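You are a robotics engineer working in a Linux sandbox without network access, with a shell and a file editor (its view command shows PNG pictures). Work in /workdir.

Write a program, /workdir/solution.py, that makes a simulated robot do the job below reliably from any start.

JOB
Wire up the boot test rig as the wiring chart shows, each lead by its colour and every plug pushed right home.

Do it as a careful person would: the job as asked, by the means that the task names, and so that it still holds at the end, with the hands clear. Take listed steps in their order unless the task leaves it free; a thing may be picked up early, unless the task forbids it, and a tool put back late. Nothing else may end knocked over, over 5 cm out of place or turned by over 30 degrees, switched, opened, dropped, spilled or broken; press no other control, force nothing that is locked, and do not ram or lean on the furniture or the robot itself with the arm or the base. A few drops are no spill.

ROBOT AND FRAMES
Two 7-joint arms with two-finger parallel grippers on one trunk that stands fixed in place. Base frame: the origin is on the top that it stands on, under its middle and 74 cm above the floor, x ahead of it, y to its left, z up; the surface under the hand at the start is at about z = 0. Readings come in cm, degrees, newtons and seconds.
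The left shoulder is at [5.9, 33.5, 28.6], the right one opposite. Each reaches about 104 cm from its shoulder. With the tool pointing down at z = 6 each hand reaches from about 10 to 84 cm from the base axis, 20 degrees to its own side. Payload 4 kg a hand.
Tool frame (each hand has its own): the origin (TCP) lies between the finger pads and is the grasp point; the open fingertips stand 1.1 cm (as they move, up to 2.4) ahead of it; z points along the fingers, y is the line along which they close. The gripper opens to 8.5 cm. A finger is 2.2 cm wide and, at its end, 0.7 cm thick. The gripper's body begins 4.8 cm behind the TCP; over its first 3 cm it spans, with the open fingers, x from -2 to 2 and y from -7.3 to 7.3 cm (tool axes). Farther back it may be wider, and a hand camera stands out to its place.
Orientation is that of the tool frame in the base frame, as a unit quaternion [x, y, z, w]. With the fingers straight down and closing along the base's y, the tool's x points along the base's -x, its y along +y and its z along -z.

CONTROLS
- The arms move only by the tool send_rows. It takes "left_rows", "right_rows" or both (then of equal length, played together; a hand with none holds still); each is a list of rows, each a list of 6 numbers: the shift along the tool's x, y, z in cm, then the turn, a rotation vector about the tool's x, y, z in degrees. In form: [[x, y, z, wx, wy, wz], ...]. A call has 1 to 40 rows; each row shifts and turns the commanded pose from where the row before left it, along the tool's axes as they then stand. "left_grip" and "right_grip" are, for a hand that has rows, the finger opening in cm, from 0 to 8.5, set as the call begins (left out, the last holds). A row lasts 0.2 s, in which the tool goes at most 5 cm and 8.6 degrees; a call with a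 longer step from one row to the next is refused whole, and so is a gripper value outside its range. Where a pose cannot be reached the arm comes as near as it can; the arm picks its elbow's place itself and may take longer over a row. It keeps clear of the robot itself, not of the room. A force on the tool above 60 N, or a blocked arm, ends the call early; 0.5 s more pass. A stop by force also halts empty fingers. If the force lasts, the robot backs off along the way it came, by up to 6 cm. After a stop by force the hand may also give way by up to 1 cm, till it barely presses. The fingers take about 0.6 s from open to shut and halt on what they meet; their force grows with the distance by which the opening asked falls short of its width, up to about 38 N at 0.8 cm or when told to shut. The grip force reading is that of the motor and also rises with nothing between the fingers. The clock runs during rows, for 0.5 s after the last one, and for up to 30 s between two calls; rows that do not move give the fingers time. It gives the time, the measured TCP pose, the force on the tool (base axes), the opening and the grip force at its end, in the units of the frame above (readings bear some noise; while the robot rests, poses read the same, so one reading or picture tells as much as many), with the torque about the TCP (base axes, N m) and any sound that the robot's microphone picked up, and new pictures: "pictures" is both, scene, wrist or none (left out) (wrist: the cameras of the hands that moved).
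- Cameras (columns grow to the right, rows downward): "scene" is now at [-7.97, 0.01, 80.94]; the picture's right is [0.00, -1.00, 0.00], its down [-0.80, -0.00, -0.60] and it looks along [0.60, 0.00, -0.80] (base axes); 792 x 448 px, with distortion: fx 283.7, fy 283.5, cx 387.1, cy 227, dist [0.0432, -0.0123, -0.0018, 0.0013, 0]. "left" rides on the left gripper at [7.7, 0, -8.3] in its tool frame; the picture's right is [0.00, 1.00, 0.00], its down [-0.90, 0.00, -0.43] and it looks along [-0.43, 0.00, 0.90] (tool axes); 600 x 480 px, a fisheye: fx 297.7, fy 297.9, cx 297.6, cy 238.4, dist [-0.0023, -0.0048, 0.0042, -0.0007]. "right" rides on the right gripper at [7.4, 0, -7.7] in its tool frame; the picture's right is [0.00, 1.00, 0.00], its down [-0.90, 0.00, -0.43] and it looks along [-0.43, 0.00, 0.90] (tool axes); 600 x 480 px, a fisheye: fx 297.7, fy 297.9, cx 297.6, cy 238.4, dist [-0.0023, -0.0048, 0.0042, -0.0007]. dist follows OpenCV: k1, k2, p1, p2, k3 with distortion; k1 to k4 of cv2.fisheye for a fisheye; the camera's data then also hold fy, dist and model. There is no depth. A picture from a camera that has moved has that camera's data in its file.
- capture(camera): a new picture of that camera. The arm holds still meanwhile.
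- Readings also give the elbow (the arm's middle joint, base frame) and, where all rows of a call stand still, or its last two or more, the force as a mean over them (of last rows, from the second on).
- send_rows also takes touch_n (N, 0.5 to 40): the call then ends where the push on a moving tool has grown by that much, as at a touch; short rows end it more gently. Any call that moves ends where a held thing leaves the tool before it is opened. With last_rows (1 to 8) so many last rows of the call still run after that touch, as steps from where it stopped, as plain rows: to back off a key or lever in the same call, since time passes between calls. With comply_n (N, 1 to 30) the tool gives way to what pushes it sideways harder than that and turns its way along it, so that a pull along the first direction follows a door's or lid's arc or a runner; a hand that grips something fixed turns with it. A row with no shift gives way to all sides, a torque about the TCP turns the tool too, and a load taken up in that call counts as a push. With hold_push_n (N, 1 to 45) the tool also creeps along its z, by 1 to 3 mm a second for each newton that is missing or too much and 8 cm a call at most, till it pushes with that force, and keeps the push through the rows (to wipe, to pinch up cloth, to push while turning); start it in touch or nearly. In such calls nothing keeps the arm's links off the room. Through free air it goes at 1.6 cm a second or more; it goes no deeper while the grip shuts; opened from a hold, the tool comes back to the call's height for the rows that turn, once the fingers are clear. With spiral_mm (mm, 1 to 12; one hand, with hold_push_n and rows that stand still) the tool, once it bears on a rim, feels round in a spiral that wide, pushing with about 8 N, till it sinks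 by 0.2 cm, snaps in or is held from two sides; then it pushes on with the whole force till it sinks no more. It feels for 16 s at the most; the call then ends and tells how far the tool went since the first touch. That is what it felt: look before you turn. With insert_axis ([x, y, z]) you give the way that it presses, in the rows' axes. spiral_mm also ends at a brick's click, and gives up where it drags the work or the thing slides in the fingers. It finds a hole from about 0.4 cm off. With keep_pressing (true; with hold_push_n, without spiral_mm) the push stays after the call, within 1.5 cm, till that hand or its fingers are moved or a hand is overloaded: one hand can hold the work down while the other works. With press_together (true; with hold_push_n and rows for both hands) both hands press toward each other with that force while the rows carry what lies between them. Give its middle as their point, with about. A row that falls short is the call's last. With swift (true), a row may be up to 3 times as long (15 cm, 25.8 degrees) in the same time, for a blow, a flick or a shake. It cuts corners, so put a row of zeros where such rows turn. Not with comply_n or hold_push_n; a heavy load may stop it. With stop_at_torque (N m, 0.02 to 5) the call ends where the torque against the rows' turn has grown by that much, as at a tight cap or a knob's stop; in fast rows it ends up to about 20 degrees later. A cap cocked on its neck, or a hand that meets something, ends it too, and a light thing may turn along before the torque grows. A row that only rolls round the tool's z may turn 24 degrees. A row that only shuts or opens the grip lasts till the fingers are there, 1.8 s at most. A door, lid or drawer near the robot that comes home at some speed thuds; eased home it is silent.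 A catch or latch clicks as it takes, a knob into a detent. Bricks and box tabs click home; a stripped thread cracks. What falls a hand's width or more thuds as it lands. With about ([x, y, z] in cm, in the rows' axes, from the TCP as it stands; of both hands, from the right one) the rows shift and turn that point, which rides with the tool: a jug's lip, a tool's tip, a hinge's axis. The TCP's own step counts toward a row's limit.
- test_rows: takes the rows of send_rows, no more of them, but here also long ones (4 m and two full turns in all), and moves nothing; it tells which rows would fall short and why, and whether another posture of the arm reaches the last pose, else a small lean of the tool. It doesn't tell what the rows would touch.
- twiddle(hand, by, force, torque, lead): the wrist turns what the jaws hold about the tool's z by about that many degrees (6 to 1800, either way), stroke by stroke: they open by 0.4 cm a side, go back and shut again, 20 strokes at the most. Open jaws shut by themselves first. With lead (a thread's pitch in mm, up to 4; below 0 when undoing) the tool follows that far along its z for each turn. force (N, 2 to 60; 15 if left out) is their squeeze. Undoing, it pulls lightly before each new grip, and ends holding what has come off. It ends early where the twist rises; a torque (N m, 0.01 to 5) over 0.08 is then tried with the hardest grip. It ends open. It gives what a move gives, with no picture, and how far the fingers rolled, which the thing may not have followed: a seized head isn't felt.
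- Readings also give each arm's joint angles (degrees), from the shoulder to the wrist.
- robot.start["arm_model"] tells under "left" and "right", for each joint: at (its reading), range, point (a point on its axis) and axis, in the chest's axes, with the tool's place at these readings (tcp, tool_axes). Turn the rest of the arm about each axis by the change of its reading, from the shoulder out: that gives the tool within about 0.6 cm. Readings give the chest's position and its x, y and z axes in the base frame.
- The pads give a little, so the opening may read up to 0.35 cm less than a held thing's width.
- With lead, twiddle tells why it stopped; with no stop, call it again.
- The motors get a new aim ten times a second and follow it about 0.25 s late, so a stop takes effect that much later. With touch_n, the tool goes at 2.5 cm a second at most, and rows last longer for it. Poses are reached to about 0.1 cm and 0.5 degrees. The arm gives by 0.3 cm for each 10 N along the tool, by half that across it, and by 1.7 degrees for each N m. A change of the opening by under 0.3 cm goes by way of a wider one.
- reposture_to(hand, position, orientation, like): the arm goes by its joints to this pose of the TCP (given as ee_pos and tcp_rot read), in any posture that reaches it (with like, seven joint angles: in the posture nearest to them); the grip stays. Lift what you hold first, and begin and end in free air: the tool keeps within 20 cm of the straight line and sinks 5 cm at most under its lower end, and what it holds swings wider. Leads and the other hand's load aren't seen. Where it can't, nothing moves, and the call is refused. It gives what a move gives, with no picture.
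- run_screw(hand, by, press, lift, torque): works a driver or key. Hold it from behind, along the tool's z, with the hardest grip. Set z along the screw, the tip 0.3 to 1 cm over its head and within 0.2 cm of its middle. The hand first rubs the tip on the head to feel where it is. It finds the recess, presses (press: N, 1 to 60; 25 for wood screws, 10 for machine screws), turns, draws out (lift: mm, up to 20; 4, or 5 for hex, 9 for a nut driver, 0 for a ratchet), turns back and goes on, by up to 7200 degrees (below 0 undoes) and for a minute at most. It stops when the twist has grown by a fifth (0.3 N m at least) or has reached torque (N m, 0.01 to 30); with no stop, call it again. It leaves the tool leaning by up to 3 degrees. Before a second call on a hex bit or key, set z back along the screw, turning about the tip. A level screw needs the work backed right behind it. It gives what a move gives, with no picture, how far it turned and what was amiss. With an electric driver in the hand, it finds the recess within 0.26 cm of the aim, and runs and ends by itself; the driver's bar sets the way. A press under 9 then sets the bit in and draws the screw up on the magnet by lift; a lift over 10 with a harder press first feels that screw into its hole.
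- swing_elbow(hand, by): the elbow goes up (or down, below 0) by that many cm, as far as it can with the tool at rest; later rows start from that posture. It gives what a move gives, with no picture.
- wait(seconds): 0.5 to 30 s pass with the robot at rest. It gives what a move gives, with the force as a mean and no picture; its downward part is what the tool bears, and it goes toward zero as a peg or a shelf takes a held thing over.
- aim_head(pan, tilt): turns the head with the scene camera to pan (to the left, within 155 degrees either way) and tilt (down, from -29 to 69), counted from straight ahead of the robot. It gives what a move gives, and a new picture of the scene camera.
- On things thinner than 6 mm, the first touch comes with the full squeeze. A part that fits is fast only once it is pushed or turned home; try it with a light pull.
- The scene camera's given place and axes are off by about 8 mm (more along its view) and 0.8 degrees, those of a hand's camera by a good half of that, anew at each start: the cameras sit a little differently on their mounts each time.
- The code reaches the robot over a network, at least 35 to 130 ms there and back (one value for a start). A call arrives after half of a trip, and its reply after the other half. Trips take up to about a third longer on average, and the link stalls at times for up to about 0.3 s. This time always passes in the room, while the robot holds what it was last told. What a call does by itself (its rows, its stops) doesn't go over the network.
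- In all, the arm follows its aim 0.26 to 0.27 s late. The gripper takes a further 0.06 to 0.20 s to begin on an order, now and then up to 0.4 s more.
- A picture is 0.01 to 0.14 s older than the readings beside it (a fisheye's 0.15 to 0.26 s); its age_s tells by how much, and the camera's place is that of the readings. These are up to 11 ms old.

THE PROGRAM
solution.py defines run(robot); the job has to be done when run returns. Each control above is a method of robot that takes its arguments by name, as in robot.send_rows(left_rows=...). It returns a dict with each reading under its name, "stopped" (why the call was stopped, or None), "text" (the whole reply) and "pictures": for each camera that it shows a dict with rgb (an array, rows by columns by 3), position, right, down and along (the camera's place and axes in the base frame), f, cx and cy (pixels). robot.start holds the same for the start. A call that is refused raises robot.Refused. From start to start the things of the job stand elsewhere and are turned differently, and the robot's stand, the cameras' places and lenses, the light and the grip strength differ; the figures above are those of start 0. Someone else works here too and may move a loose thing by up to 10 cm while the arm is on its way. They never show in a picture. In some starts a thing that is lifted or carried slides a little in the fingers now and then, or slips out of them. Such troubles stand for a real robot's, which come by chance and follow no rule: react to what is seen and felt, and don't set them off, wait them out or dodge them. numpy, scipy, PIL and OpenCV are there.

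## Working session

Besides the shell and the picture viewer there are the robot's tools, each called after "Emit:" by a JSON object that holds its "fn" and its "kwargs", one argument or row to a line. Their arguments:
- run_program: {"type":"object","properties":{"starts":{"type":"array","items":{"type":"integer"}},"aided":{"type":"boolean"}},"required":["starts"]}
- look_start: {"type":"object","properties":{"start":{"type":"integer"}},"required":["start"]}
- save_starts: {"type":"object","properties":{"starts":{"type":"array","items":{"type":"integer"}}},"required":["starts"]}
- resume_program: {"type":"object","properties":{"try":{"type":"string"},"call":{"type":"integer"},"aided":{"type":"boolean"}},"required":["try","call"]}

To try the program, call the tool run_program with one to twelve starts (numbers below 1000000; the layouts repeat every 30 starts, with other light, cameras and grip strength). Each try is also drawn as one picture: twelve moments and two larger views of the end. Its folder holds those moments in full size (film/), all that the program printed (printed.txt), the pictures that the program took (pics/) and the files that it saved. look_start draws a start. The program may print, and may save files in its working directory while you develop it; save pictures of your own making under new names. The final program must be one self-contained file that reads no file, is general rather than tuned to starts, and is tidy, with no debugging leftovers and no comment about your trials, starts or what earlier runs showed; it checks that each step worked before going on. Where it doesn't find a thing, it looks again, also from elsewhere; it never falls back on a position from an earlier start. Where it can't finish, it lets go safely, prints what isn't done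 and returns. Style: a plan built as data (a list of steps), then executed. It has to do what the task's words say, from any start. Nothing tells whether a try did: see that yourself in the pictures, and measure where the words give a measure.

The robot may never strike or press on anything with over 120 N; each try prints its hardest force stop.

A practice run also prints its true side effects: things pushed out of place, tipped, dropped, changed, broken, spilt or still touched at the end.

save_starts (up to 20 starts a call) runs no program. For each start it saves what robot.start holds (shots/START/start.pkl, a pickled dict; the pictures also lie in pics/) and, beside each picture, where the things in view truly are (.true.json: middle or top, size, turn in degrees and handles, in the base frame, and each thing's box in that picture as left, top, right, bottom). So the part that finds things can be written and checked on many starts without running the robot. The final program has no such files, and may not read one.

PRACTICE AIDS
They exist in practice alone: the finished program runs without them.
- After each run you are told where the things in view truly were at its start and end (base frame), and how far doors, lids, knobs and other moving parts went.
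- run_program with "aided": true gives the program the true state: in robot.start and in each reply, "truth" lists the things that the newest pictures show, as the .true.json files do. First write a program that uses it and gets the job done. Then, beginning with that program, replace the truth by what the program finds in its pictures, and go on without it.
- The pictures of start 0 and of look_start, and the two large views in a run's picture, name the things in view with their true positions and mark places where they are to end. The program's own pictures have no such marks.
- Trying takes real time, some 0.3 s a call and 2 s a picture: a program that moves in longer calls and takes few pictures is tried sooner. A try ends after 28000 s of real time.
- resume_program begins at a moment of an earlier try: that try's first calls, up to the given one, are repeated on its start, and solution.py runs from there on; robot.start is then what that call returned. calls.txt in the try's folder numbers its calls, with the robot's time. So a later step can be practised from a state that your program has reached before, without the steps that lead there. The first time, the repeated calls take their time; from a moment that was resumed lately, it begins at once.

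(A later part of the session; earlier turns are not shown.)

Emit:
{"fn": "run_program", "kwargs": {
  "starts": [1,2,7],
  "aided": true
}}

```text
start 1: the program ran to its end; ended at 303 s after 190 calls; force stops 0; side effects: none; picture: runs/008_start1/film.png
truly, at the start (base frame, cm): black lead middle [23.2, 22.0, 0.2]; black banana plug middle [29.0, 31.5, 0.6], turned -55.0 degrees; black banana plug middle [34.1, 24.1, 0.6], turned -55.0 degrees; red lead middle [28.5, 9.6, 0.2]; red banana plug middle [39.6, 8.4, 0.6], turned -120.0 degrees; red banana plug middle [35.1, 0.6, 0.6], turned -120.0 degrees; blue lead middle [27.5, -9.2, 0.2]; blue slim usb plug middle [38.2, -8.8, 0.4], turned -113.0 degrees; blue wide usb plug middle [34.8, -17.1, 0.5], turned -113.0 degrees; white lead middle [20.7, -32.7, 0.2]; white slim usb plug middle [26.7, -23.8, 0.4], turned -59.0 degrees; white wide usb plug middle [31.5, -31.4, 0.5], turned -59.0 degrees
truly, at the end (base frame, cm): black lead middle [38.6, 11.1, 3.7]; black banana plug middle [44.0, 21.9, 5.0], turned -90.0 degrees; black banana plug middle [44.0, 5.0, 5.0], turned -90.0 degrees; red lead middle [34.7, 8.6, 2.7]; red banana plug middle [44.0, 17.1, 5.0], turned -90.0 degrees; red banana plug middle [44.0, 0.5, 5.0], turned -90.0 degrees; blue lead middle [34.2, -11.1, 3.1]; blue slim usb plug middle [43.5, -5.5, 5.0], turned -90.0 degrees; blue wide usb plug middle [43.6, -16.6, 5.1], turned -90.0 degrees; white lead middle [34.2, -27.5, 3.1]; white slim usb plug middle [43.5, -21.4, 5.1], turned -89.0 degrees; white wide usb plug middle [43.6, -33.5, 5.1], turned -90.0 degrees
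ears again, or is held from two sides; the commanded pose is now the measured one 166.9
   in hand 35 true-est [-0.08  0.04  0.07] 0 84 w 1.6
tug True [ 0.04 -0.02  0.08]
SEEN 36 [([39.6, 8.4, 0.6], -30.0, 90, [0.0, 1.2]), ([35.1, 0.6, 0.6], -30.0, 90, [0.0, 1.2])]
CONNECT red banana tester + [35.97  0.1   0.6 ] -30 ('left', 12, 0.0)
touch at [ 0.07 -0.09 -0.09]
   in hand 38 true-est [0.03 0.05 0.1 ] 0 90 w 1.17
   in hand 39 true-est [-0.02 -0.04  0.09] 0 90 w 1.17
   in hand 40 true-est [-0.07  0.05  0.06] 0 90 w 1.17
PUSH snap [ 0.08 -0.02 -0.11] stopped in row 2 (left hand): it sank and bears again, or is held from two sides; the commanded pose is now the measured one 198.9
   in hand 41 true-est [-0.05  0.03  0.15] 0 88 w 1.17
tug True [ 0.09 -0.01 -0.1 ]
SEEN 42 [([40.1, 8.8, 0.6], -6.0, 90, [-0.1, 1.3])]
CONNECT red banana supply + [41.09  8.7   0.6 ] -6 ('left', 12, 0.0)
touch at [ 0.05  0.02 -0.08]
   in hand 44 true-est [ 0.01 -0.02  0.  ] 0 90 w 1.19
   in hand 45 true-est [-0.06 -0.01 -0.05] 0 90 w 1.19
   in hand 46 true-est [ 0.01 -0.04 -0.  ] 0 90 w 1.19
PUSH snap [ 0.07  0.02 -0.07] stopped in row 2 (left hand): it sank and bears again, or is held from two sides; the commanded pose is now the measured one 227.0
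   in hand 47 true-est [-0.03  0.    0.11] 0 88 w 1.19
tug True [ 0.07  0.02 -0.07]
SEEN 48 [([29.0, 31.5, 0.6], 35.0, 90, [0.0, 1.2]), ([34.1, 24.1, 0.6], 35.0, 90, [0.0, 1.2])]
CONNECT black banana supply - [29.82 32.07  0.6 ] 35 ('right', 12, 1.0)
touch at [-0.14 -0.12 -0.09]
   in hand 50 true-est [ 0.05 -0.03  0.1 ] -1 91 w 1.21
   in hand 51 true-est [0.03 0.01 0.15] 0 91 w 1.21
   in hand 52 true-est [-0.05 -0.01  0.1 ] 0 91 w 1.21
PUSH snap [ 0.07  0.01 -0.18] stopped in row 2 (right hand): it sank and bears again, or is held from two sides; the commanded pose is now the measured one 260.2
   in hand 53 true-est [-0.03  0.02  0.13] 0 89 w 1.21
tug True [ 0.07  0.   -0.18]
SEEN 54 [([35.8, 24.4, 0.6], 86.0, 90, [-0.2, 1.4])]
CONNECT black banana tester - [35.87 25.4   0.6 ] 86 ('right', 12, 0.0)
touch at [ 0.02  0.1  -0.09]
   in hand 56 true-est [ 0.01  0.   -0.  ] 0 90 w 1.16
   in hand 57 true-est [0.03 0.   0.01] 0 90 w 1.16
   in hand 58 true-est [ 0.03  0.01 -0.03] 0 90 w 1.16
PUSH snap [-0.02  0.02 -0.09] stopped in row 2 (right hand): it sank and bears again, or is held from two sides; the commanded pose is now the measured one 290.3
   in hand 59 true-est [ 0.06 -0.01  0.14] -1 88 w 1.16
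tug True [-0.02  0.02 -0.09]

start 2: the program ran to its end; ended at 259 s after 169 calls; force stops 0; side effects: none; picture: runs/008_start2/film.png
truly, at the start (base frame, cm): black lead middle [19.5, 21.3, 0.2]; black banana plug middle [30.1, 24.9, 0.6], turned -95.0 degrees; black banana plug middle [29.2, 15.9, 0.6], turned -95.0 degrees; red lead middle [14.3, 7.1, 0.2]; red banana plug middle [25.1, 10.0, 0.6], turned -98.0 degrees; red banana plug middle [23.8, 1.1, 0.6], turned -98.0 degrees; blue lead middle [11.7, -11.0, 0.2]; blue slim usb plug middle [21.1, -6.0, 0.4], turned -87.0 degrees; blue wide usb plug middle [21.7, -15.0, 0.5], turned -87.0 degrees; white lead middle [19.0, -32.3, 0.2]; white slim usb plug middle [27.4, -25.6, 0.4], turned -76.0 degrees; white wide usb plug middle [29.6, -34.3, 0.5], turned -76.0 degrees
truly, at the end (base frame, cm): black lead middle [25.1, 8.8, 2.2]; black banana plug middle [34.0, 16.9, 5.0], turned -90.0 degrees; black banana plug middle [34.0, 0.0, 5.0], turned -90.0 degrees; red lead middle [24.8, 3.8, 2.5]; red banana plug middle [34.0, 12.1, 5.0], turned -90.0 degrees; red banana plug middle [34.0, -4.5, 5.0], turned -90.0 degrees; blue lead middle [24.2, -16.1, 3.1]; blue slim usb plug middle [33.5, -10.5, 5.0], turned -90.0 degrees; blue wide usb plug middle [33.6, -21.6, 5.1], turned -90.0 degrees; white lead middle [22.1, -29.9, 1.7]; white slim usb plug middle [33.5, -26.4, 5.1], turned -90.0 degrees; white wide usb plug middle [29.6, -34.3, 0.5], turned -78.0 degrees
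bears again, or is held from two sides; the commanded pose is now the measured one 130.7
   in hand 30 true-est [0.03 0.03 0.07] 0 84 w 1.62
tug True [-0.14 -0.01  0.04]
SEEN 31 [([25.1, 10.0, 0.6], -8.0, 90, [0.0, 1.2]), ([23.8, 1.1, 0.6], -8.0, 90, [0.0, 1.2])]
CONNECT red banana supply + [26.09  9.86  0.6 ] -8 ('right', 12, 1.0)
touch at [ 0.02  0.02 -0.08]
   in hand 33 true-est [-0.   -0.02  0.  ] 0 90 w 1.18
   in hand 34 true-est [-0.01  0.02 -0.  ] 0 90 w 1.18
   in hand 35 true-est [ 0.01 -0.03  0.04] 0 90 w 1.18
PUSH snap [ 0.01  0.   -0.17] stopped in row 2 (right hand): it sank and bears again, or is held from two sides; the commanded pose is now the measured one 162.7
   in hand 36 true-est [-0.06  0.02  0.1 ] 0 90 w 1.18
tug True [ 0.01  0.   -0.17]
SEEN 37 [([24.0, 0.4, 0.6], -33.0, 90, [-0.1, 1.3])]
CONNECT red banana tester + [24.84 -0.14  0.6 ] -33 ('right', 12, 0.0)
touch at [-0.01  0.16 -0.1 ]
   in hand 39 true-est [0.   0.05 0.  ] 1 91 w 1.16
   in hand 40 true-est [-0.04  0.02  0.  ] 0 92 w 1.16
   in hand 41 true-est [-0.03 -0.02 -0.  ] 0 91 w 1.16
PUSH snap [-0.03  0.03 -0.19] stopped in row 2 (right hand): it sank and bears again, or is held from two sides; the commanded pose is now the measured one 189.7
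   in hand 42 true-est [-0.02 -0.02  0.12] 0 89 w 1.16
tug True [-0.04  0.03 -0.19]
SEEN 43 [([30.1, 24.9, 0.6], -5.0, 90, [0.0, 1.2]), ([29.2, 15.9, 0.6], -5.0, 90, [0.0, 1.2])]
CONNECT black banana supply - [31.1  24.81  0.6 ] -5 ('right', 12, 0.0)
touch at [ 0.16 -0.04 -0.08]
   in hand 45 true-est [-0.01  0.01  0.09] 0 91 w 1.21
   in hand 46 true-est [-0.01  0.03  0.09] 0 91 w 1.21
   in hand 47 true-est [0.01 0.01 0.06] 0 91 w 1.21
PUSH snap [-0.    0.01 -0.22] stopped in row 2 (right hand): it sank and bears again, or is held from two sides; the commanded pose is now the measured one 217.5
   in hand 48 true-est [-0.05  0.01  0.16] 0 90 w 1.16
tug True [-0.    0.01 -0.22]
SEEN 49 [([29.2, 15.6, 0.6], -2.0, 90, [-0.2, 1.4])]
CONNECT black banana tester - [30.2  15.57  0.6 ] -2 ('right', 12, 0.0)
touch at [ 0.07  0.12 -0.09]
   in hand 51 true-est [ 0.2  -0.06  0.11] 0 91 w 1.2
   in hand 52 true-est [ 0.23 -0.04  0.14] 0 91 w 1.2
   in hand 53 true-est [ 0.22 -0.05  0.07] 0 91 w 1.2
PUSH snap [-0.2   0.04 -0.2 ] stopped in row 2 (right hand): it sank and bears again, or is held from two sides; the commanded pose is now the measured one 243.1
   in hand 54 true-est [ 0.16 -0.02  0.13] 0 90 w 1.2
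tug True [-0.2   0.04 -0.2 ]

start 7: the program crashed; ended at 201 s after 130 calls; force stops 0; side effects: none; picture: runs/008_start7/film.png
truly, at the start (base frame, cm): black lead middle [23.4, 20.9, 0.2]; black banana plug middle [34.3, 23.0, 0.6], turned -103.0 degrees; black banana plug middle [32.2, 14.2, 0.6], turned -103.0 degrees; red lead middle [23.4, -7.2, 0.2]; red banana plug middle [32.1, -0.4, 0.6], turned -76.0 degrees; red banana plug middle [34.4, -9.1, 0.6], turned -76.0 degrees; blue lead middle [14.1, -8.3, 0.3]; blue slim usb plug middle [24.1, -4.4, 0.5], turned -92.0 degrees; blue wide usb plug middle [23.6, -13.4, 0.5], turned -94.0 degrees; white lead middle [21.7, -36.2, 0.2]; white slim usb plug middle [27.5, -27.2, 0.4], turned -57.0 degrees; white wide usb plug middle [32.4, -34.7, 0.5], turned -57.0 degrees
truly, at the end (base frame, cm): black lead middle [23.4, 20.9, 0.2]; black banana plug middle [34.3, 23.0, 0.6], turned -103.0 degrees; black banana plug middle [32.2, 14.2, 0.6], turned -103.0 degrees; red lead middle [29.7, 3.8, 2.8]; red banana plug middle [39.0, 12.1, 5.0], turned -90.0 degrees; red banana plug middle [39.0, -4.5, 5.0], turned -90.0 degrees; blue lead middle [28.9, -14.9, 1.8]; blue slim usb plug middle [37.3, -5.8, 0.5], turned -81.0 degrees; blue wide usb plug middle [38.6, -21.6, 5.1], turned -91.0 degrees; white lead middle [25.2, -37.2, 1.7]; white slim usb plug middle [27.5, -27.2, 0.4], turned -57.0 degrees; white wide usb plug middle [38.7, -38.5, 5.0], turned -90.0 degrees
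ue-est [-0.01  0.02  0.11] 0 91 w 1.2
   in hand 34 true-est [-0.05 -0.01  0.1 ] 0 91 w 1.2
   in hand 35 true-est [-0.03  0.05  0.12] 0 91 w 1.2
PUSH snap [ 0.08 -0.05 -0.17] stopped in row 2 (left hand): it sank and bears again, or is held from two sides; the commanded pose is now the measured one 160.2
   in hand 36 true-est [-0.07 -0.01  0.13] 0 89 w 1.17
tug True [ 0.09 -0.05 -0.17]
SEEN 37 [([32.1, -0.1, 0.6], 9.0, 90, [-0.1, 1.4])]
CONNECT red banana supply + [33.09  0.06  0.6 ] 9 ('left', 12, 0.0)
touch at [ 0.05 -0.07 -0.07]
   in hand 39 true-est [-0.01 -0.01 -0.  ] 0 90 w 1.16
   in hand 40 true-est [-0.04 -0.05 -0.07] 0 91 w 1.16
   in hand 41 true-est [ 0.05 -0.04 -0.07] 0 91 w 1.16
PUSH snap [ 0.   -0.05 -0.14] stopped in row 2 (left hand): it sank and bears again, or is held from two sides; the commanded pose is now the measured one 186.3
   in hand 42 true-est [ 0.01 -0.01  0.09] 0 89 w 1.16
tug True [ 0.   -0.05 -0.14]
SEEN 43 [([34.3, 23.0, 0.6], -13.0, 90, [0.0, 1.2]), ([32.2, 14.2, 0.6], -13.0, 90, [0.0, 1.2])]
CONNECT black banana supply - [35.27 22.78  0.6 ] -13 ('right', 12, 1.0)
SETBACK the right arm fell short of its aim
Traceback (most recent call last):
  File "solution.py", line 601, in run
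    job.connect(*min(pairs, key=lambda pn: pn[0].pose.distance(job.seat(pn[1])) + 100 * (job.grasp_for(*pn) is None)))
    ~~~~~~~~~~~^^^^^^^^^^^^^^^^^^^^^^^^^^^^^^^^^^^^^^^^^^^^^^^^^^^^^^^^^^^^^^^^^^^^^^^^^^^^^^^^^^^^^^^^^^^^^^^^^^^^^^^
  File "solution.py", line 510, in connect
    hand.move(pick.shifted(UP * 13), pick.shifted(UP * 6), grip=opening)
    ~~~~~~~~~^^^^^^^^^^^^^^^^^^^^^^^^^^^^^^^^^^^^^^^^^^^^^^^^^^^^^^^^^^^
  File "solution.py", line 390, in move
    raise Setback(f'the {self.side} arm fell short of its aim')
<run_path>.Setback: the right arm fell short of its aim

During handling of the above exception, another exception occurred:

Traceback (most recent call last):
  File "solution.py", line 604, in run
    job.working.grip(3); job.working.move(job.working.pose.shifted(UP * 10))
                         ~~~~~~~~~~~~~~~~^^^^^^^^^^^^^^^^^^^^^^^^^^^^^^^^^^^
  File "solution.py", line 390, in move
    raise Setback(f'the {self.side} arm fell short of its aim')
<run_path>.Setback: the right arm fell short of its aim
```

```bash
cd /workdir; ls; ls src runs; wc -l src/*; cat src/a_model.py src/b_rig.py
```

```text
lib0.py
main.py
pics
runs
shots
solution.py
src
start0
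tmp
runs:
002_start1
004_start0
005_start0
006_start0
007_start0
008_start1
008_start2
008_start7

src:
a_model.py
b_rig.py
d_hand.py
dev_truth.py
e_job.py
  165 src/a_model.py
  137 src/b_rig.py
  110 src/d_hand.py
   61 src/dev_truth.py
  134 src/e_job.py
  607 total
"""Wires the boot test rig as its chart shows.

The head camera finds the rig roughly. Each hand camera then pictures the sockets from several
sides, which gives the rig's exact place and the camera's true seat on its mount. Each plug is
found on the bench by its colour and shape, gripped from above, pushed into its socket until it
snaps, tugged lightly and let go. Last, all plugs are looked over and any that isn't home is redone.

Lengths are in cm, angles in degrees, forces in newtons. A pose is a place and a rotation matrix in
the base frame. A plug's own frame lies in the middle of its body's front face, x along the pin.
"""
from collections import namedtuple

import cv2
import numpy as np
from scipy.optimize import least_squares, minimize
from scipy.spatial.transform import Rotation

# ------------------------------------------------------------------------------------------------
# The equipment. The rig's frame lies on the bench under the tester's + socket, x into the boxes.

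Shape = namedtuple('Shape', 'length width height corner pin')
SHAPES = {
    'banana': Shape(length=2.8, width=1.2, height=1.2, corner=0.6, pin=1.6),
    'wide': Shape(length=2.68, width=1.6, height=0.9, corner=0.2, pin=0.9),
    'slim': Shape(length=2.65, width=1.3, height=0.8, corner=0.2, pin=0.7),
}
SLEEVE_LENGTH, SLEEVE_WIDTH, CABLE_WIDTH, LEAD_LENGTH = 0.85, 0.6, 0.4, 33.0

Box = namedtuple('Box', 'right left height depth paint')
BOXES = {
    'supply': Box(12.6, 25.2, 10.9, 10.0, (200, 195, 175)),
    'tester': Box(-9.3, 7.3, 8.0, 10.0, (75, 80, 90)),
    'meter': Box(-24.3, -14.6, 9.2, 7.0, (160, 130, 30)),
    'charger': Box(-37.8, -30.0, 8.0, 8.8, (150, 152, 145)),
}
Socket = namedtuple('Socket', 'box y kind ring')
RED_RING, BLACK_RING = (170, 45, 40), (41, 41, 44)
SOCKETS = {
    'supply -': Socket('supply', 21.4, 'banana', BLACK_RING),
    'supply +': Socket('supply', 16.6, 'banana', RED_RING),
    'tester -': Socket('tester', 4.5, 'banana', BLACK_RING),
    'tester +': Socket('tester', 0.0, 'banana', RED_RING),
    'tester USB': Socket('tester', -6.0, 'slim', None),
    'meter OUT': Socket('meter', -17.1, 'wide', None),
    'meter IN': Socket('meter', -21.9, 'slim', None),
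    'charger 5V': Socket('charger', -34.0, 'wide', None),
}
SOCKET_HEIGHT = 5.0

# The wiring chart: each lead's colour and the sockets that it joins, the left one first.
CHART = {
    'black': ('supply -', 'tester -'),
    'red': ('supply +', 'tester +'),
    'blue': ('tester USB', 'meter OUT'),
    'white': ('meter IN', 'charger 5V'),
}

AHEAD, LEFT, UP = np.eye(3)


class Setback(Exception):
    """A step didn't work out."""


# ------------------------------------------------------------------------------------------------
# Poses and cameras

class Pose:
    def __init__(self, place=(0, 0, 0), turn=None):
        self.place = np.array(place, float)
        self.turn = np.eye(3) if turn is None else np.array(turn, float)

    def __matmul__(self, other):
        return Pose(self.apply(other.place), self.turn @ other.turn)

    def apply(self, points):
        return np.asarray(points, float) @ self.turn.T + self.place

    def inverse(self):
        return Pose(-self.turn.T @ self.place, self.turn.T)

    def shifted(self, by):
        return Pose(self.place + by, self.turn)

    def toward(self, other, part):
        swing = Rotation.from_matrix(self.turn.T @ other.turn).as_rotvec()
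        return Pose(self.place + part * (other.place - self.place),
                    self.turn @ Rotation.from_rotvec(part * swing).as_matrix())

    def distance(self, other):
        return float(np.linalg.norm(self.place - other.place))

    def angle(self, other):
        return float(np.degrees(Rotation.from_matrix(self.turn.T @ other.turn).magnitude()))

    @property
    def yaw(self):
        return float(np.degrees(np.arctan2(self.turn[1, 0], self.turn[0, 0])))


def turned(yaw=0.0, rise=0.0, roll=0.0):
    """The rotation that turns x to the left by yaw, lifts it by rise and rolls about it."""
    return Rotation.from_euler('ZYX', [yaw, -rise, roll], degrees=True).as_matrix()


def fingers_down(yaw=0.0, lean=0.0, roll=0.0):
    """A tool orientation: fingers down, their tips ahead of the wrist by the angle lean."""
    return turned(yaw, lean, roll) @ np.diag([-1.0, 1.0, -1.0])


def nudge(values):
    """The pose for three shifts and a rotation vector."""
    return Pose(values[:3], Rotation.from_rotvec(values[3:], degrees=True).as_matrix())


class View:
    """A picture with its camera; mount is the camera's true pose relative to the stated one."""

    def __init__(self, picture, mount=None):
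        self.picture = picture
        self.rgb = picture['rgb']
        axes = np.array([picture['right'], picture['down'], picture['along']], float).T
        self.stated = Pose(picture['position'], Rotation.from_matrix(axes).as_matrix())
        self.camera = self.stated @ (mount or Pose())
        self.focal = np.array([picture['f'], picture.get('fy', picture['f'])], float)
        self.middle = np.array([picture['cx'], picture['cy']], float)
        self.dist = np.array(picture['dist'], float)
        self.fisheye = picture['model'] == 'fisheye'

    def project(self, points, camera=None):
        x, y, z = np.moveaxis((camera or self.camera).inverse().apply(points), -1, 0)
        k = self.dist
        if self.fisheye:
            radius = np.hypot(x, y) + 1e-9
            t = np.minimum(np.arctan2(radius, z), 1.5)
            t2 = t * t
            gain = t * (1 + t2 * (k[0] + t2 * (k[1] + t2 * (k[2] + t2 * k[3])))) / radius
            flat = x * gain, y * gain
        else:
            x, y = x / np.maximum(z, 1e-3), y / np.maximum(z, 1e-3)
            r2 = np.minimum(x * x + y * y, 3.0)
            gain = 1 + r2 * (k[0] + r2 * (k[1] + r2 * k[4]))
            flat = (x * gain + 2 * k[2] * x * y + k[3] * (r2 + 2 * x * x),
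                    y * gain + 2 * k[3] * x * y + k[2] * (r2 + 2 * y * y))
        return np.stack(flat, -1) * self.focal + self.middle

    def shows(self, pixels, margin=0):
        """Which pixels lie in the picture, and for a fisheye within its lit circle."""
        rows, columns = self.rgb.shape[:2]
        inside = np.all((pixels >= margin) & (pixels <= [columns - 1 - margin, rows - 1 - margin]), -1)
        if self.fisheye:
            inside &= np.linalg.norm(pixels - self.middle, axis=-1) < 1.06 * self.focal[0] - margin
        return inside

    def sample(self, pixels, image=None):
        pixels = pixels.astype(np.float32)
        image = self.rgb if image is None else image
        return cv2.remap(image, pixels[..., 0], pixels[..., 1], cv2.INTER_LINEAR).astype(np.float32)


def grid(corner, across, down, columns, rows):
    return (np.asarray(corner, float) + np.arange(columns)[None, :, None] * across
            + np.arange(rows)[:, None, None] * down)


# ------------------------------------------------------------------------------------------------
# Finding the rig

def rough_rig(view):
    """The rig's pose to a cm or two, by the tester's green board and the meter's yellow top."""
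    step, far, left = 0.25, 75.0, 40.0
    marks = [  # height, colour test, extent in x and in y
        (8.3, lambda r, g, b: g - np.maximum(r, b) > 0.18 * g + 3, (2.6, 7.7), (-5.8, 3.7)),
        (9.1, lambda r, g, b: np.minimum(r, g) - b > 0.35 * g + 3, (0.0, 7.0), (-24.3, -14.6)),
    ]
    spots = grid((11, 7, 0), -LEFT * step, -AHEAD * step, 140, 52)
    scores = []
    for height, test, xs, ys in marks:
        pixels = view.project(grid((far, left, height), -LEFT * step, -AHEAD * step, 400, 240))
        found = test(*np.moveaxis(view.sample(pixels), -1, 0)).astype(np.float32)
        outside = np.maximum.reduce([xs[0] - spots[..., 0], spots[..., 0] - xs[1],
                                     ys[0] - spots[..., 1], spots[..., 1] - ys[1]])
        rim = (outside > 0) & (outside < 2) & (spots[..., 0] > xs[0])
        kernel = (outside <= 0) / np.sum(outside <= 0) - 0.5 * rim / rim.sum()
        scores.append(cv2.matchTemplate(found, kernel.astype(np.float32), cv2.TM_CCORR))
    row, column = np.unravel_index(np.argmax(sum(scores)), scores[0].shape)
    if min(score[row, column] for score in scores) < 0.3:
        return None
    return Pose((far - 11 - row * step, left - 7 - column * step, 0))


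def socket_spot(name):
    return np.array([0, SOCKETS[name].y, SOCKET_HEIGHT])


def socket_template(name, step):
    """A socket as seen square on: a dark hole in a metal rim, on a ring or the box's paint."""
    socket = SOCKETS[name]
    half = np.round(np.array([1.2, 1.2] if socket.ring else [0.64, 1.0]) / step).astype(int)
    z, y = np.mgrid[-half[0]:half[0] + 1, -half[1]:half[1] + 1] * step
    if socket.ring:
        outside = np.hypot(y, z) - 0.24
        layers = [(0.76, socket.ring)]
    else:
        width, height = (0.63, 0.26) if socket.kind == 'wide' else (0.46, 0.16)
        outside = np.maximum(abs(y) - width, abs(z) - height)
        layers = []
    image = np.zeros(y.shape + (3,)) + BOXES[socket.box].paint
    for reach, paint in layers + [(0.08, (120, 120, 120)), (0.0, (30, 30, 35))]:
        cover = np.clip(0.5 - (outside - reach) / step, 0, 1)[..., None]
        image += cover * (paint - image)
    return cv2.GaussianBlur(image.astype(np.float32), (0, 0), 0.05 / step)


def socket_scores(view, rig, name, step, reach):
    """How well a socket matches at each shift across the rig's face, up to reach either way."""
    template = socket_template(name, step)
    rows, columns = np.array(template.shape[:2]) + 2 * round(reach / step)
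    corner = socket_spot(name) + step * (LEFT * (columns - 1) + UP * (rows - 1)) / 2
    patch = view.sample(view.project(rig.apply(grid(corner, -LEFT * step, -UP * step, columns, rows))))
    return cv2.matchTemplate(patch, template, cv2.TM_CCOEFF_NORMED)


def peak(scores, step):
    """The best score and its shift across the face, finer than a step; no score at the map's edge."""
    row, column = np.unravel_index(np.argmax(scores), scores.shape)
    middle = len(scores) // 2
    if max(abs(row - middle), abs(column - middle)) >= middle:
        return 0.0, np.zeros(3)
    shift = np.zeros(3)
    for axis, index, (a, b, c) in ((UP, row, scores[row - 1:row + 2, column]),
                                   (LEFT, column, scores[row, column - 1:column + 2])):
        shift -= axis * step * (index - middle + 0.5 * (a - c) / min(a - 2 * b + c, -1e-6))
    return float(scores[row, column]), shift


def sockets_in(view, rig):
    spots = {name: rig.apply(socket_spot(name)) for name in SOCKETS}
    sight = {name: spot - view.camera.place for name, spot in spots.items()}
    return [name for name in SOCKETS if view.shows(view.project(spots[name]), 12)
            and sight[name] @ rig.turn[:, 0] > 0.45 * np.linalg.norm(sight[name])]


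def line_up(view, rig):
    """The rig, shifted to where its row of sockets best fits this one picture."""
    names = sockets_in(view, rig)
    best, pose = 0.0, rig
    for depth in np.arange(-3.6, 3.7, 0.6) if names else ():
        trial = rig @ Pose(depth * AHEAD)
        maps = [socket_scores(view, trial, name, 0.1, 4.0) for name in names]
        score, shift = peak(sum(cv2.GaussianBlur(np.maximum(m, 0) ** 3, (0, 0), 1.5) for m in maps), 0.1)
        if score > best:
            best, pose = score, trial @ Pose(shift)
    return pose


def sight_sockets(view, rig, reach):
    """The pixels of the sockets that show clearly near where they are expected."""
    found = {}
    for name in sockets_in(view, rig):
        score, shift = peak(socket_scores(view, rig, name, 0.04, reach), 0.04)
        if score > 0.8:
            found[name] = view.project(rig.apply(socket_spot(name) + shift))
    return found


def adjust(sightings, rough):
    """Fits the rig's pose and the hand cameras' mounts to sightings (side, view, {socket: pixel}).

    Returns them with the number of sightings that agree, per side.
    """
    spread = np.array([3, 3, 0.1, 0.01, 0.01, 2] + [1, 1, 1, 0.7, 0.7, 0.7] * 2)

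    def unpack(values):
        return rough @ nudge(values[:6]), {'left': nudge(values[6:12]), 'right': nudge(values[12:])}

    def misses(values):
        rig, mounts = unpack(values)
        return [(side, view.project(rig.apply([socket_spot(name) for name in found]), view.stated @ mounts[side])
                 - list(found.values())) for side, view, found in sightings if found]

    def residuals(values):
        return np.concatenate([miss.ravel() / 0.3 for _, miss in misses(values)] + [values / spread])

    values = np.zeros(18)
    for loss, scale in (('soft_l1', 3.0), ('cauchy', 2.0)):
        values = least_squares(residuals, values, loss=loss, f_scale=scale).x
    agreeing = {'left': 0, 'right': 0}
    for side, miss in misses(values):
        agreeing[side] += int(np.sum(np.linalg.norm(miss, axis=1) < 1.0))
    return *unpack(values), agreeing


def calibrate(pictures, rough):
    """The rig's pose and the cameras' mounts from pictures (side, picture) of the sockets."""
    views = [(side, View(picture)) for side, picture in pictures]
    rig, mounts, _ = adjust([(side, view, sight_sockets(view, line_up(view, rough), 0.6))
                             for side, view in views], rough)
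    views = [(side, View(picture, mounts[side])) for side, picture in pictures]
    return adjust([(side, view, sight_sockets(view, rig, 0.4)) for side, view in views], rough)
```

```bash
cd /workdir; cat src/d_hand.py src/e_job.py src/dev_truth.py
```

```text
# ------------------------------------------------------------------------------------------------
# The hands

TIP = 2.36  # from the TCP to the tips of nearly shut fingers
PAD_HALF_WIDTH, FINGER_THICKNESS = 1.1, 0.75
STILL = [0.0] * 6


def hand_parts(opening):
    """The hand's convex parts, each as its corners in the tool frame."""
    def part(*levels):
        return np.array([(side * x, y, z) for x, ys, z in levels for y in ys for side in (-1, 1)])

    inner = opening / 2
    finger = [
        part((1.15, (inner, inner + 0.8), TIP), (1.15, (inner, inner + 1.3), -1.2)),
        part((1.4, (inner, inner + 2.4), -1.0), (1.4, (2.0, 6.6), -5.0), (1.4, (2.0, 7.0), -7.0)),
        part((2.0, (inner, inner + 1.8), -1.8), (2.0, (0.4, 2.4), -6.0)),
    ]
    return finger + [corners * (1, -1, 1) for corners in finger] + [
        part((2.0, (-4.0, 4.0), -4.8), (3.0, (-7.3, 7.3), -7.8), (4.5, (-4.5, 4.5), -12.0))]


def hand_points(opening):
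    """Points all over the hand and its camera, in the tool frame."""
    camera = np.array([(x, y, z) for x in (5.0, 10.5) for y in (-2.5, 2.5) for z in (-6.5, -12.0)])
    parts = np.linspace(0, 1, 5)[:, None, None, None]
    return np.concatenate([(parts * corners[:, None] + (1 - parts) * corners[None]).reshape(-1, 3)
                           for corners in hand_parts(opening) + [camera]])


class Hand:
    """One arm; readings is the newest reply, shared by both."""

    def __init__(self, robot, side, readings):
        self.robot, self.side, self.readings = robot, side, readings
        self.outward = 1.0 if side == 'left' else -1.0
        self.mount = None
        model = robot.start['arm_model'][side]
        chest = Pose(readings['chest position'], np.transpose(readings['chest axes']))
        self.shoulder = chest.apply(model['point'][1])
        self.wrist = -UP * np.linalg.norm(np.subtract(model['tcp'], model['point'][5]))

    def read(self, name):
        return self.readings[f'{self.side}_{name}']

    @property
    def pose(self):
        return Pose(self.read('ee_pos'), Rotation.from_quat(self.read('tcp_rot')).as_matrix())

    @property
    def rest(self):
        return Pose((40, 32 * self.outward, 50), fingers_down())

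    def slack(self, *poses):
        """How far the wrist keeps from the limits of its reach on the way through these poses."""
        wrists = np.array([pose.apply(self.wrist) for pose in poses + poses[-1:]])
        spans = np.linalg.norm(np.linspace(wrists[:-1], wrists[1:], 6) - self.shoulder, axis=-1)
        return min(spans.min() - 25.0, 72.3 - spans.max())

    def rows(self, poses, pace):
        rows, start = [], self.pose
        for pose in poses:
            count = int(np.ceil(max(start.distance(pose) / pace, start.angle(pose) / 7.0, 0.5)))
            way = [start.toward(pose, i / count) for i in range(count + 1)]
            for before, after in zip(way, way[1:]):
                step = before.inverse() @ after
                rows.append([*step.place.tolist(), *Rotation.from_matrix(step.turn).as_rotvec(degrees=True).tolist()])
            start = pose
        return rows

    def send(self, rows, grip=None, **options):
        options[f'{self.side}_rows'] = rows
        if grip is not None:
            options[f'{self.side}_grip'] = float(grip)
        reply = self.robot.send_rows(**options)
        self.readings.update(reply)
        return reply

    def move(self, *poses, pace=4.0, grip=None):
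        """Goes through the poses in free air."""
        rows = self.rows(poses, pace)
        for first in range(0, len(rows), 40):
            stopped = self.send(rows[first:first + 40], grip)['stopped']
            if stopped:
                raise Setback(f'the {self.side} arm was {stopped}')
        if self.pose.distance(poses[-1]) > 1.5 or self.pose.angle(poses[-1]) > 4:
            raise Setback(f'the {self.side} arm fell short of its aim')

    def settle(self, pose, within):
        """Takes out what a move left of the way to a pose."""
        for _ in range(3):
            if self.pose.distance(pose) > within:
                self.move(self.pose.toward(pose, 0.8))

    def feel(self, by, force, pace):
        """Shifts the tool until the push on it has grown by force; tells whether it did."""
        return bool(self.send(self.rows([self.pose.shifted(by)], pace)[:40], touch_n=force)['stopped'])

    def grip(self, opening):
        self.send([STILL], opening)
        return self.read('grip_width')

    def picture(self):
        return self.send([STILL], pictures='wrist')['pictures'][self.side]

    def look(self):
        return View(self.picture(), self.mount)


# ------------------------------------------------------------------------------------------------
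# The job

Plug = namedtuple('Plug', 'colour kind pose score')
Grasp = namedtuple('Grasp', 'hand lean cost')
GRIP_BEHIND = 1.75
CARRY_HEIGHT = 7.5


def tool_on_plug(kind, lean, above_bench=0.12):
    """The tool's pose in the frame of a plug that it takes from the bench."""
    turn = fingers_down(lean=lean)
    lowest = above_bench + PAD_HALF_WIDTH * abs(np.sin(np.radians(lean))) - SHAPES[kind].height / 2
    along = TIP + lowest / np.cos(np.radians(lean))
    return Pose(-GRIP_BEHIND * AHEAD - along * turn[:, 2], turn)


class Job:
    def __init__(self, robot):
        self.robot = robot
        readings = dict(robot.start)
        self.hands = [Hand(robot, side, readings) for side in ('left', 'right')]
        self.working = None
        self.rig = None
        self.seated = {}

    def park(self, hand):
        here = hand.pose
        hand.move(here.shifted(UP * max(0.0, 18 - here.place[2])), hand.rest, pace=4.8)

    def take_turn(self, hand):
        if self.working not in (None, hand):
            self.park(self.working)
        self.working = hand
        return hand

    def make_room(self):
        for hand in sorted(self.hands, key=lambda hand: -hand.outward * hand.pose.place[1]):
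            self.park(hand)

    def survey(self):
        for pan, tilt in ((0, 58), (0, 48), (-15, 62), (15, 62)):
            rough = rough_rig(View(self.robot.aim_head(pan=pan, tilt=tilt)['pictures']['scene']))
            if rough:
                break
        pictures = []
        for hand in self.hands:
            self.take_turn(hand)
            for across, yaw, lean, roll in ((0, 0, 25, 0), (-3, -22, 12, -15), (-6, 22, 25, 10), (-12, 0, 8, 18), (-20, 0, 25, -10)):
                pose = Pose((rough.place[0] - 5, across * hand.outward, 13), fingers_down(yaw * hand.outward, lean, roll * hand.outward))
                print('slack', hand.slack(hand.pose, pose))
                hand.move(pose, grip=3.0)
                pictures.append((hand.side, hand.picture()))
        self.rig, mounts, agreeing = calibrate(pictures, rough)
        print('RIG', rough.place, self.rig.place, self.rig.yaw, agreeing, [m.place for m in mounts.values()])
        for hand in self.hands:
            hand.mount = mounts[hand.side]

    def seat(self, name):
        return self.rig @ Pose(socket_spot(name))

    def clearance(self, pose, opening):
        points = (self.rig.inverse() @ pose).apply(hand_points(opening))
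        blocks = [((0, b.right, 0), (b.depth, b.left, b.height)) for b in BOXES.values()]
        return min(np.linalg.norm(np.maximum(np.maximum(low - points, points - high), 0), axis=1).min() for low, high in blocks)

    def grasp_for(self, plug, name):
        options = []
        opening = SHAPES[plug.kind].width + 1.2
        for lean in (12, 16, 8, 20, 4, 0, 25):
            tool = tool_on_plug(plug.kind, lean)
            pick, seat = plug.pose @ tool, self.seat(name) @ tool
            clear = self.clearance(pick, opening), self.clearance(seat, opening)
            if min(clear) < 0.3:
                continue
            for hand in self.hands:
                slack = hand.slack(pick, pick.shifted(UP * 7), seat.shifted(UP * 2.5 - AHEAD * 2), seat.shifted(-AHEAD * 2), seat)
                if slack > 0:
                    options.append(Grasp(hand, lean, abs(lean - 12) / 4 + max(0, 2 - slack) + (hand is not self.working)))
        return min(options, key=lambda grasp: grasp.cost, default=None)

    def overview(self, y):
        hand = self.working
        pose = Pose((self.rig.place[0] - 10, np.clip(y * hand.outward, -28, 32) * hand.outward, 20), fingers_down())
        hand.move(pose, grip=3.0)
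        return hand.look()

    def connect(self, plug, name):
        grasp = self.grasp_for(plug, name)
        print('CONNECT', plug.colour, plug.kind, name, plug.pose.place, round(plug.pose.yaw), grasp and (grasp.hand.side, grasp.lean, round(grasp.cost, 1)))
        if grasp is None:
            return
        hand = self.take_turn(grasp.hand)
        shape = SHAPES[plug.kind]
        opening = shape.width + 1.2
        tool = tool_on_plug(plug.kind, grasp.lean)
        pick = plug.pose @ tool
        hand.move(pick.shifted(UP * 13), pick.shifted(UP * 6), grip=opening)
        view = hand.look()
        plug = self.truth(view, plug.colour, near=plug.pose.place)[0]
        pick = plug.pose @ tool
        hand.move(pick.shifted(UP * 5), pick.shifted(UP * 1.0), pace=2.0)
        hand.settle(pick.shifted(UP * 1.0), 0.25)
        hand.feel(-UP * 1.6, 3, 0.2)
        print('touch at', hand.pose.place - pick.place)
        hand.move(hand.pose.shifted(UP * 0.12))
        width = hand.grip(0)
        if abs(width - shape.width) > 0.15:
            print('BAD WIDTH', width)
            hand.look()
            hand.grip(opening)
            hand.move(pick.shifted(UP * 13))
            return
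        held = hand.pose.inverse() @ plug.pose
        held = Pose(held.place * (1, 0, 1), tool.turn.T)
        self.note(hand.look(), plug, hand, held)
        ready = self.seat(name).shifted(-AHEAD * (shape.pin + 0.4)) @ held.inverse()
        above = ready.shifted(UP * (CARRY_HEIGHT - SOCKET_HEIGHT) - AHEAD * 0.6)
        hand.move(hand.pose.shifted(UP * (CARRY_HEIGHT - 0.5)), above, pace=2.0)
        self.note(hand.look(), plug, hand, held)
        hand.move(ready, pace=1.5)
        hand.settle(ready, 0.12)
        self.note(hand.look(), plug, hand, held)
        reply = hand.send([STILL] * 2, hold_push_n=25, spiral_mm=5, insert_axis=(hand.pose.turn.T @ AHEAD).tolist())
        gap = (self.seat(name).inverse() @ hand.pose @ held).place
        print('PUSH', reply.get('heard'), gap, reply['stopped'], reply['time'])
        self.note(hand.look(), plug, hand, held)
        held_fast = hand.feel(-AHEAD * 0.5, 3, 0.05)
        print('tug', held_fast, (self.seat(name).inverse() @ hand.pose @ held).place)
        hand.grip(opening)
        hand.move(hand.pose.shifted(UP * 4 - AHEAD * 0.8), hand.pose.shifted(UP * 9 - AHEAD * 3), pace=2.0)
        self.seated[name] = plug.colour


import pickle
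np.set_printoptions(suppress=True, precision=2)
FRONT = {'banana': 1.0, 'wide': 1.33, 'slim': 1.43}
COUNT = [0]
_send = Hand.send
def send(self, rows, grip=None, **options):
    reply = _send(self, rows, grip, **options)
    if options.get('pictures'):
        COUNT[0] += 1
        p = reply['pictures'][self.side]
        p['truth'] = reply.get('truth'); p['n'] = COUNT[0]
        pickle.dump(dict(pic=p, side=self.side, tool=(self.pose.place, self.pose.turn), width=self.read('grip_width'), time=reply['time'],
                         mount=self.mount and (self.mount.place, self.mount.turn), rig=JOB.rig and (JOB.rig.place, JOB.rig.turn), seated=dict(JOB.seated)), open(f'snap_{COUNT[0]:03d}.pkl', 'wb'))
    if abs(self.read('elbow')[1]) > 47: print('ELBOW', self.side, self.read('elbow'))
    return reply
Hand.send = send
def true_plugs(truth, colour=None):
    out = []
    for t in truth:
        w = t['name'].split()
        if w[-1] == 'plug' and colour in (None, w[0]):
            turn = turned(t['yaw'] + 90)
            out.append(Plug(w[0], w[1], Pose(np.array(t['centre']) + turn[:, 0] * FRONT[w[1]], turn), t))
    return out
def truth(self, view, colour, near):
    return sorted(true_plugs(view.picture['truth'], colour), key=lambda p: np.linalg.norm(p.pose.place - near))
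Job.truth = truth
def note(self, view, plug, hand, held):
    est = hand.pose @ held
    t = self.truth(view, plug.colour, est.place)[0]
    print('   in hand', view.picture['n'], 'true-est', t.pose.place - est.place, round(t.pose.yaw - est.yaw), t.score['tilt'], 'w', hand.read('grip_width'))
Job.note = note
def run(robot):
    global JOB
    JOB = job = Job(robot)
    job.make_room()
    job.survey()
    hand = job.working
    r = robot.test_rows(**{hand.side + '_rows': hand.rows([Pose((30, 0, 5), fingers_down(170, 10))], 4)}); print(r)
    r = robot.test_rows(**{hand.side + '_rows': hand.rows([Pose((30, 0, 5), fingers_down(10, 10))], 4)}); print(r)
    job.overview(job.rig.place[1] + 14)
    for colour in ('white', 'blue', 'red', 'black'):
        for k in range(2):
            names = [n for n in CHART[colour] if n not in job.seated]
            try:
                view = job.overview(job.rig.place[1] + np.mean([SOCKETS[n].y for n in CHART[colour]]))
                plugs = [p for p in true_plugs(view.picture['truth'], colour) if p.pose.place[2] < 3]
                print('SEEN', view.picture['n'], [(p.score['centre'], p.score['yaw'] + 90, p.score['tilt'], p.score['foot_top_z']) for p in plugs])
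                plugs.sort(key=lambda p: -p.pose.place[1])
                if colour in ('red', 'black'):
                    pairs = list(zip(plugs, names))
                else:
                    pairs = [(p, n) for p in plugs for n in names if SOCKETS[n].kind == p.kind]
                if pairs:
                    job.connect(*min(pairs, key=lambda pn: pn[0].pose.distance(job.seat(pn[1])) + 100 * (job.grasp_for(*pn) is None)))
            except Setback as e:
                print('SETBACK', e)
                job.working.grip(3); job.working.move(job.working.pose.shifted(UP * 10))
    job.overview(job.rig.place[1] + 10)
    job.overview(job.rig.place[1] - 20)
    job.park(job.working)
```

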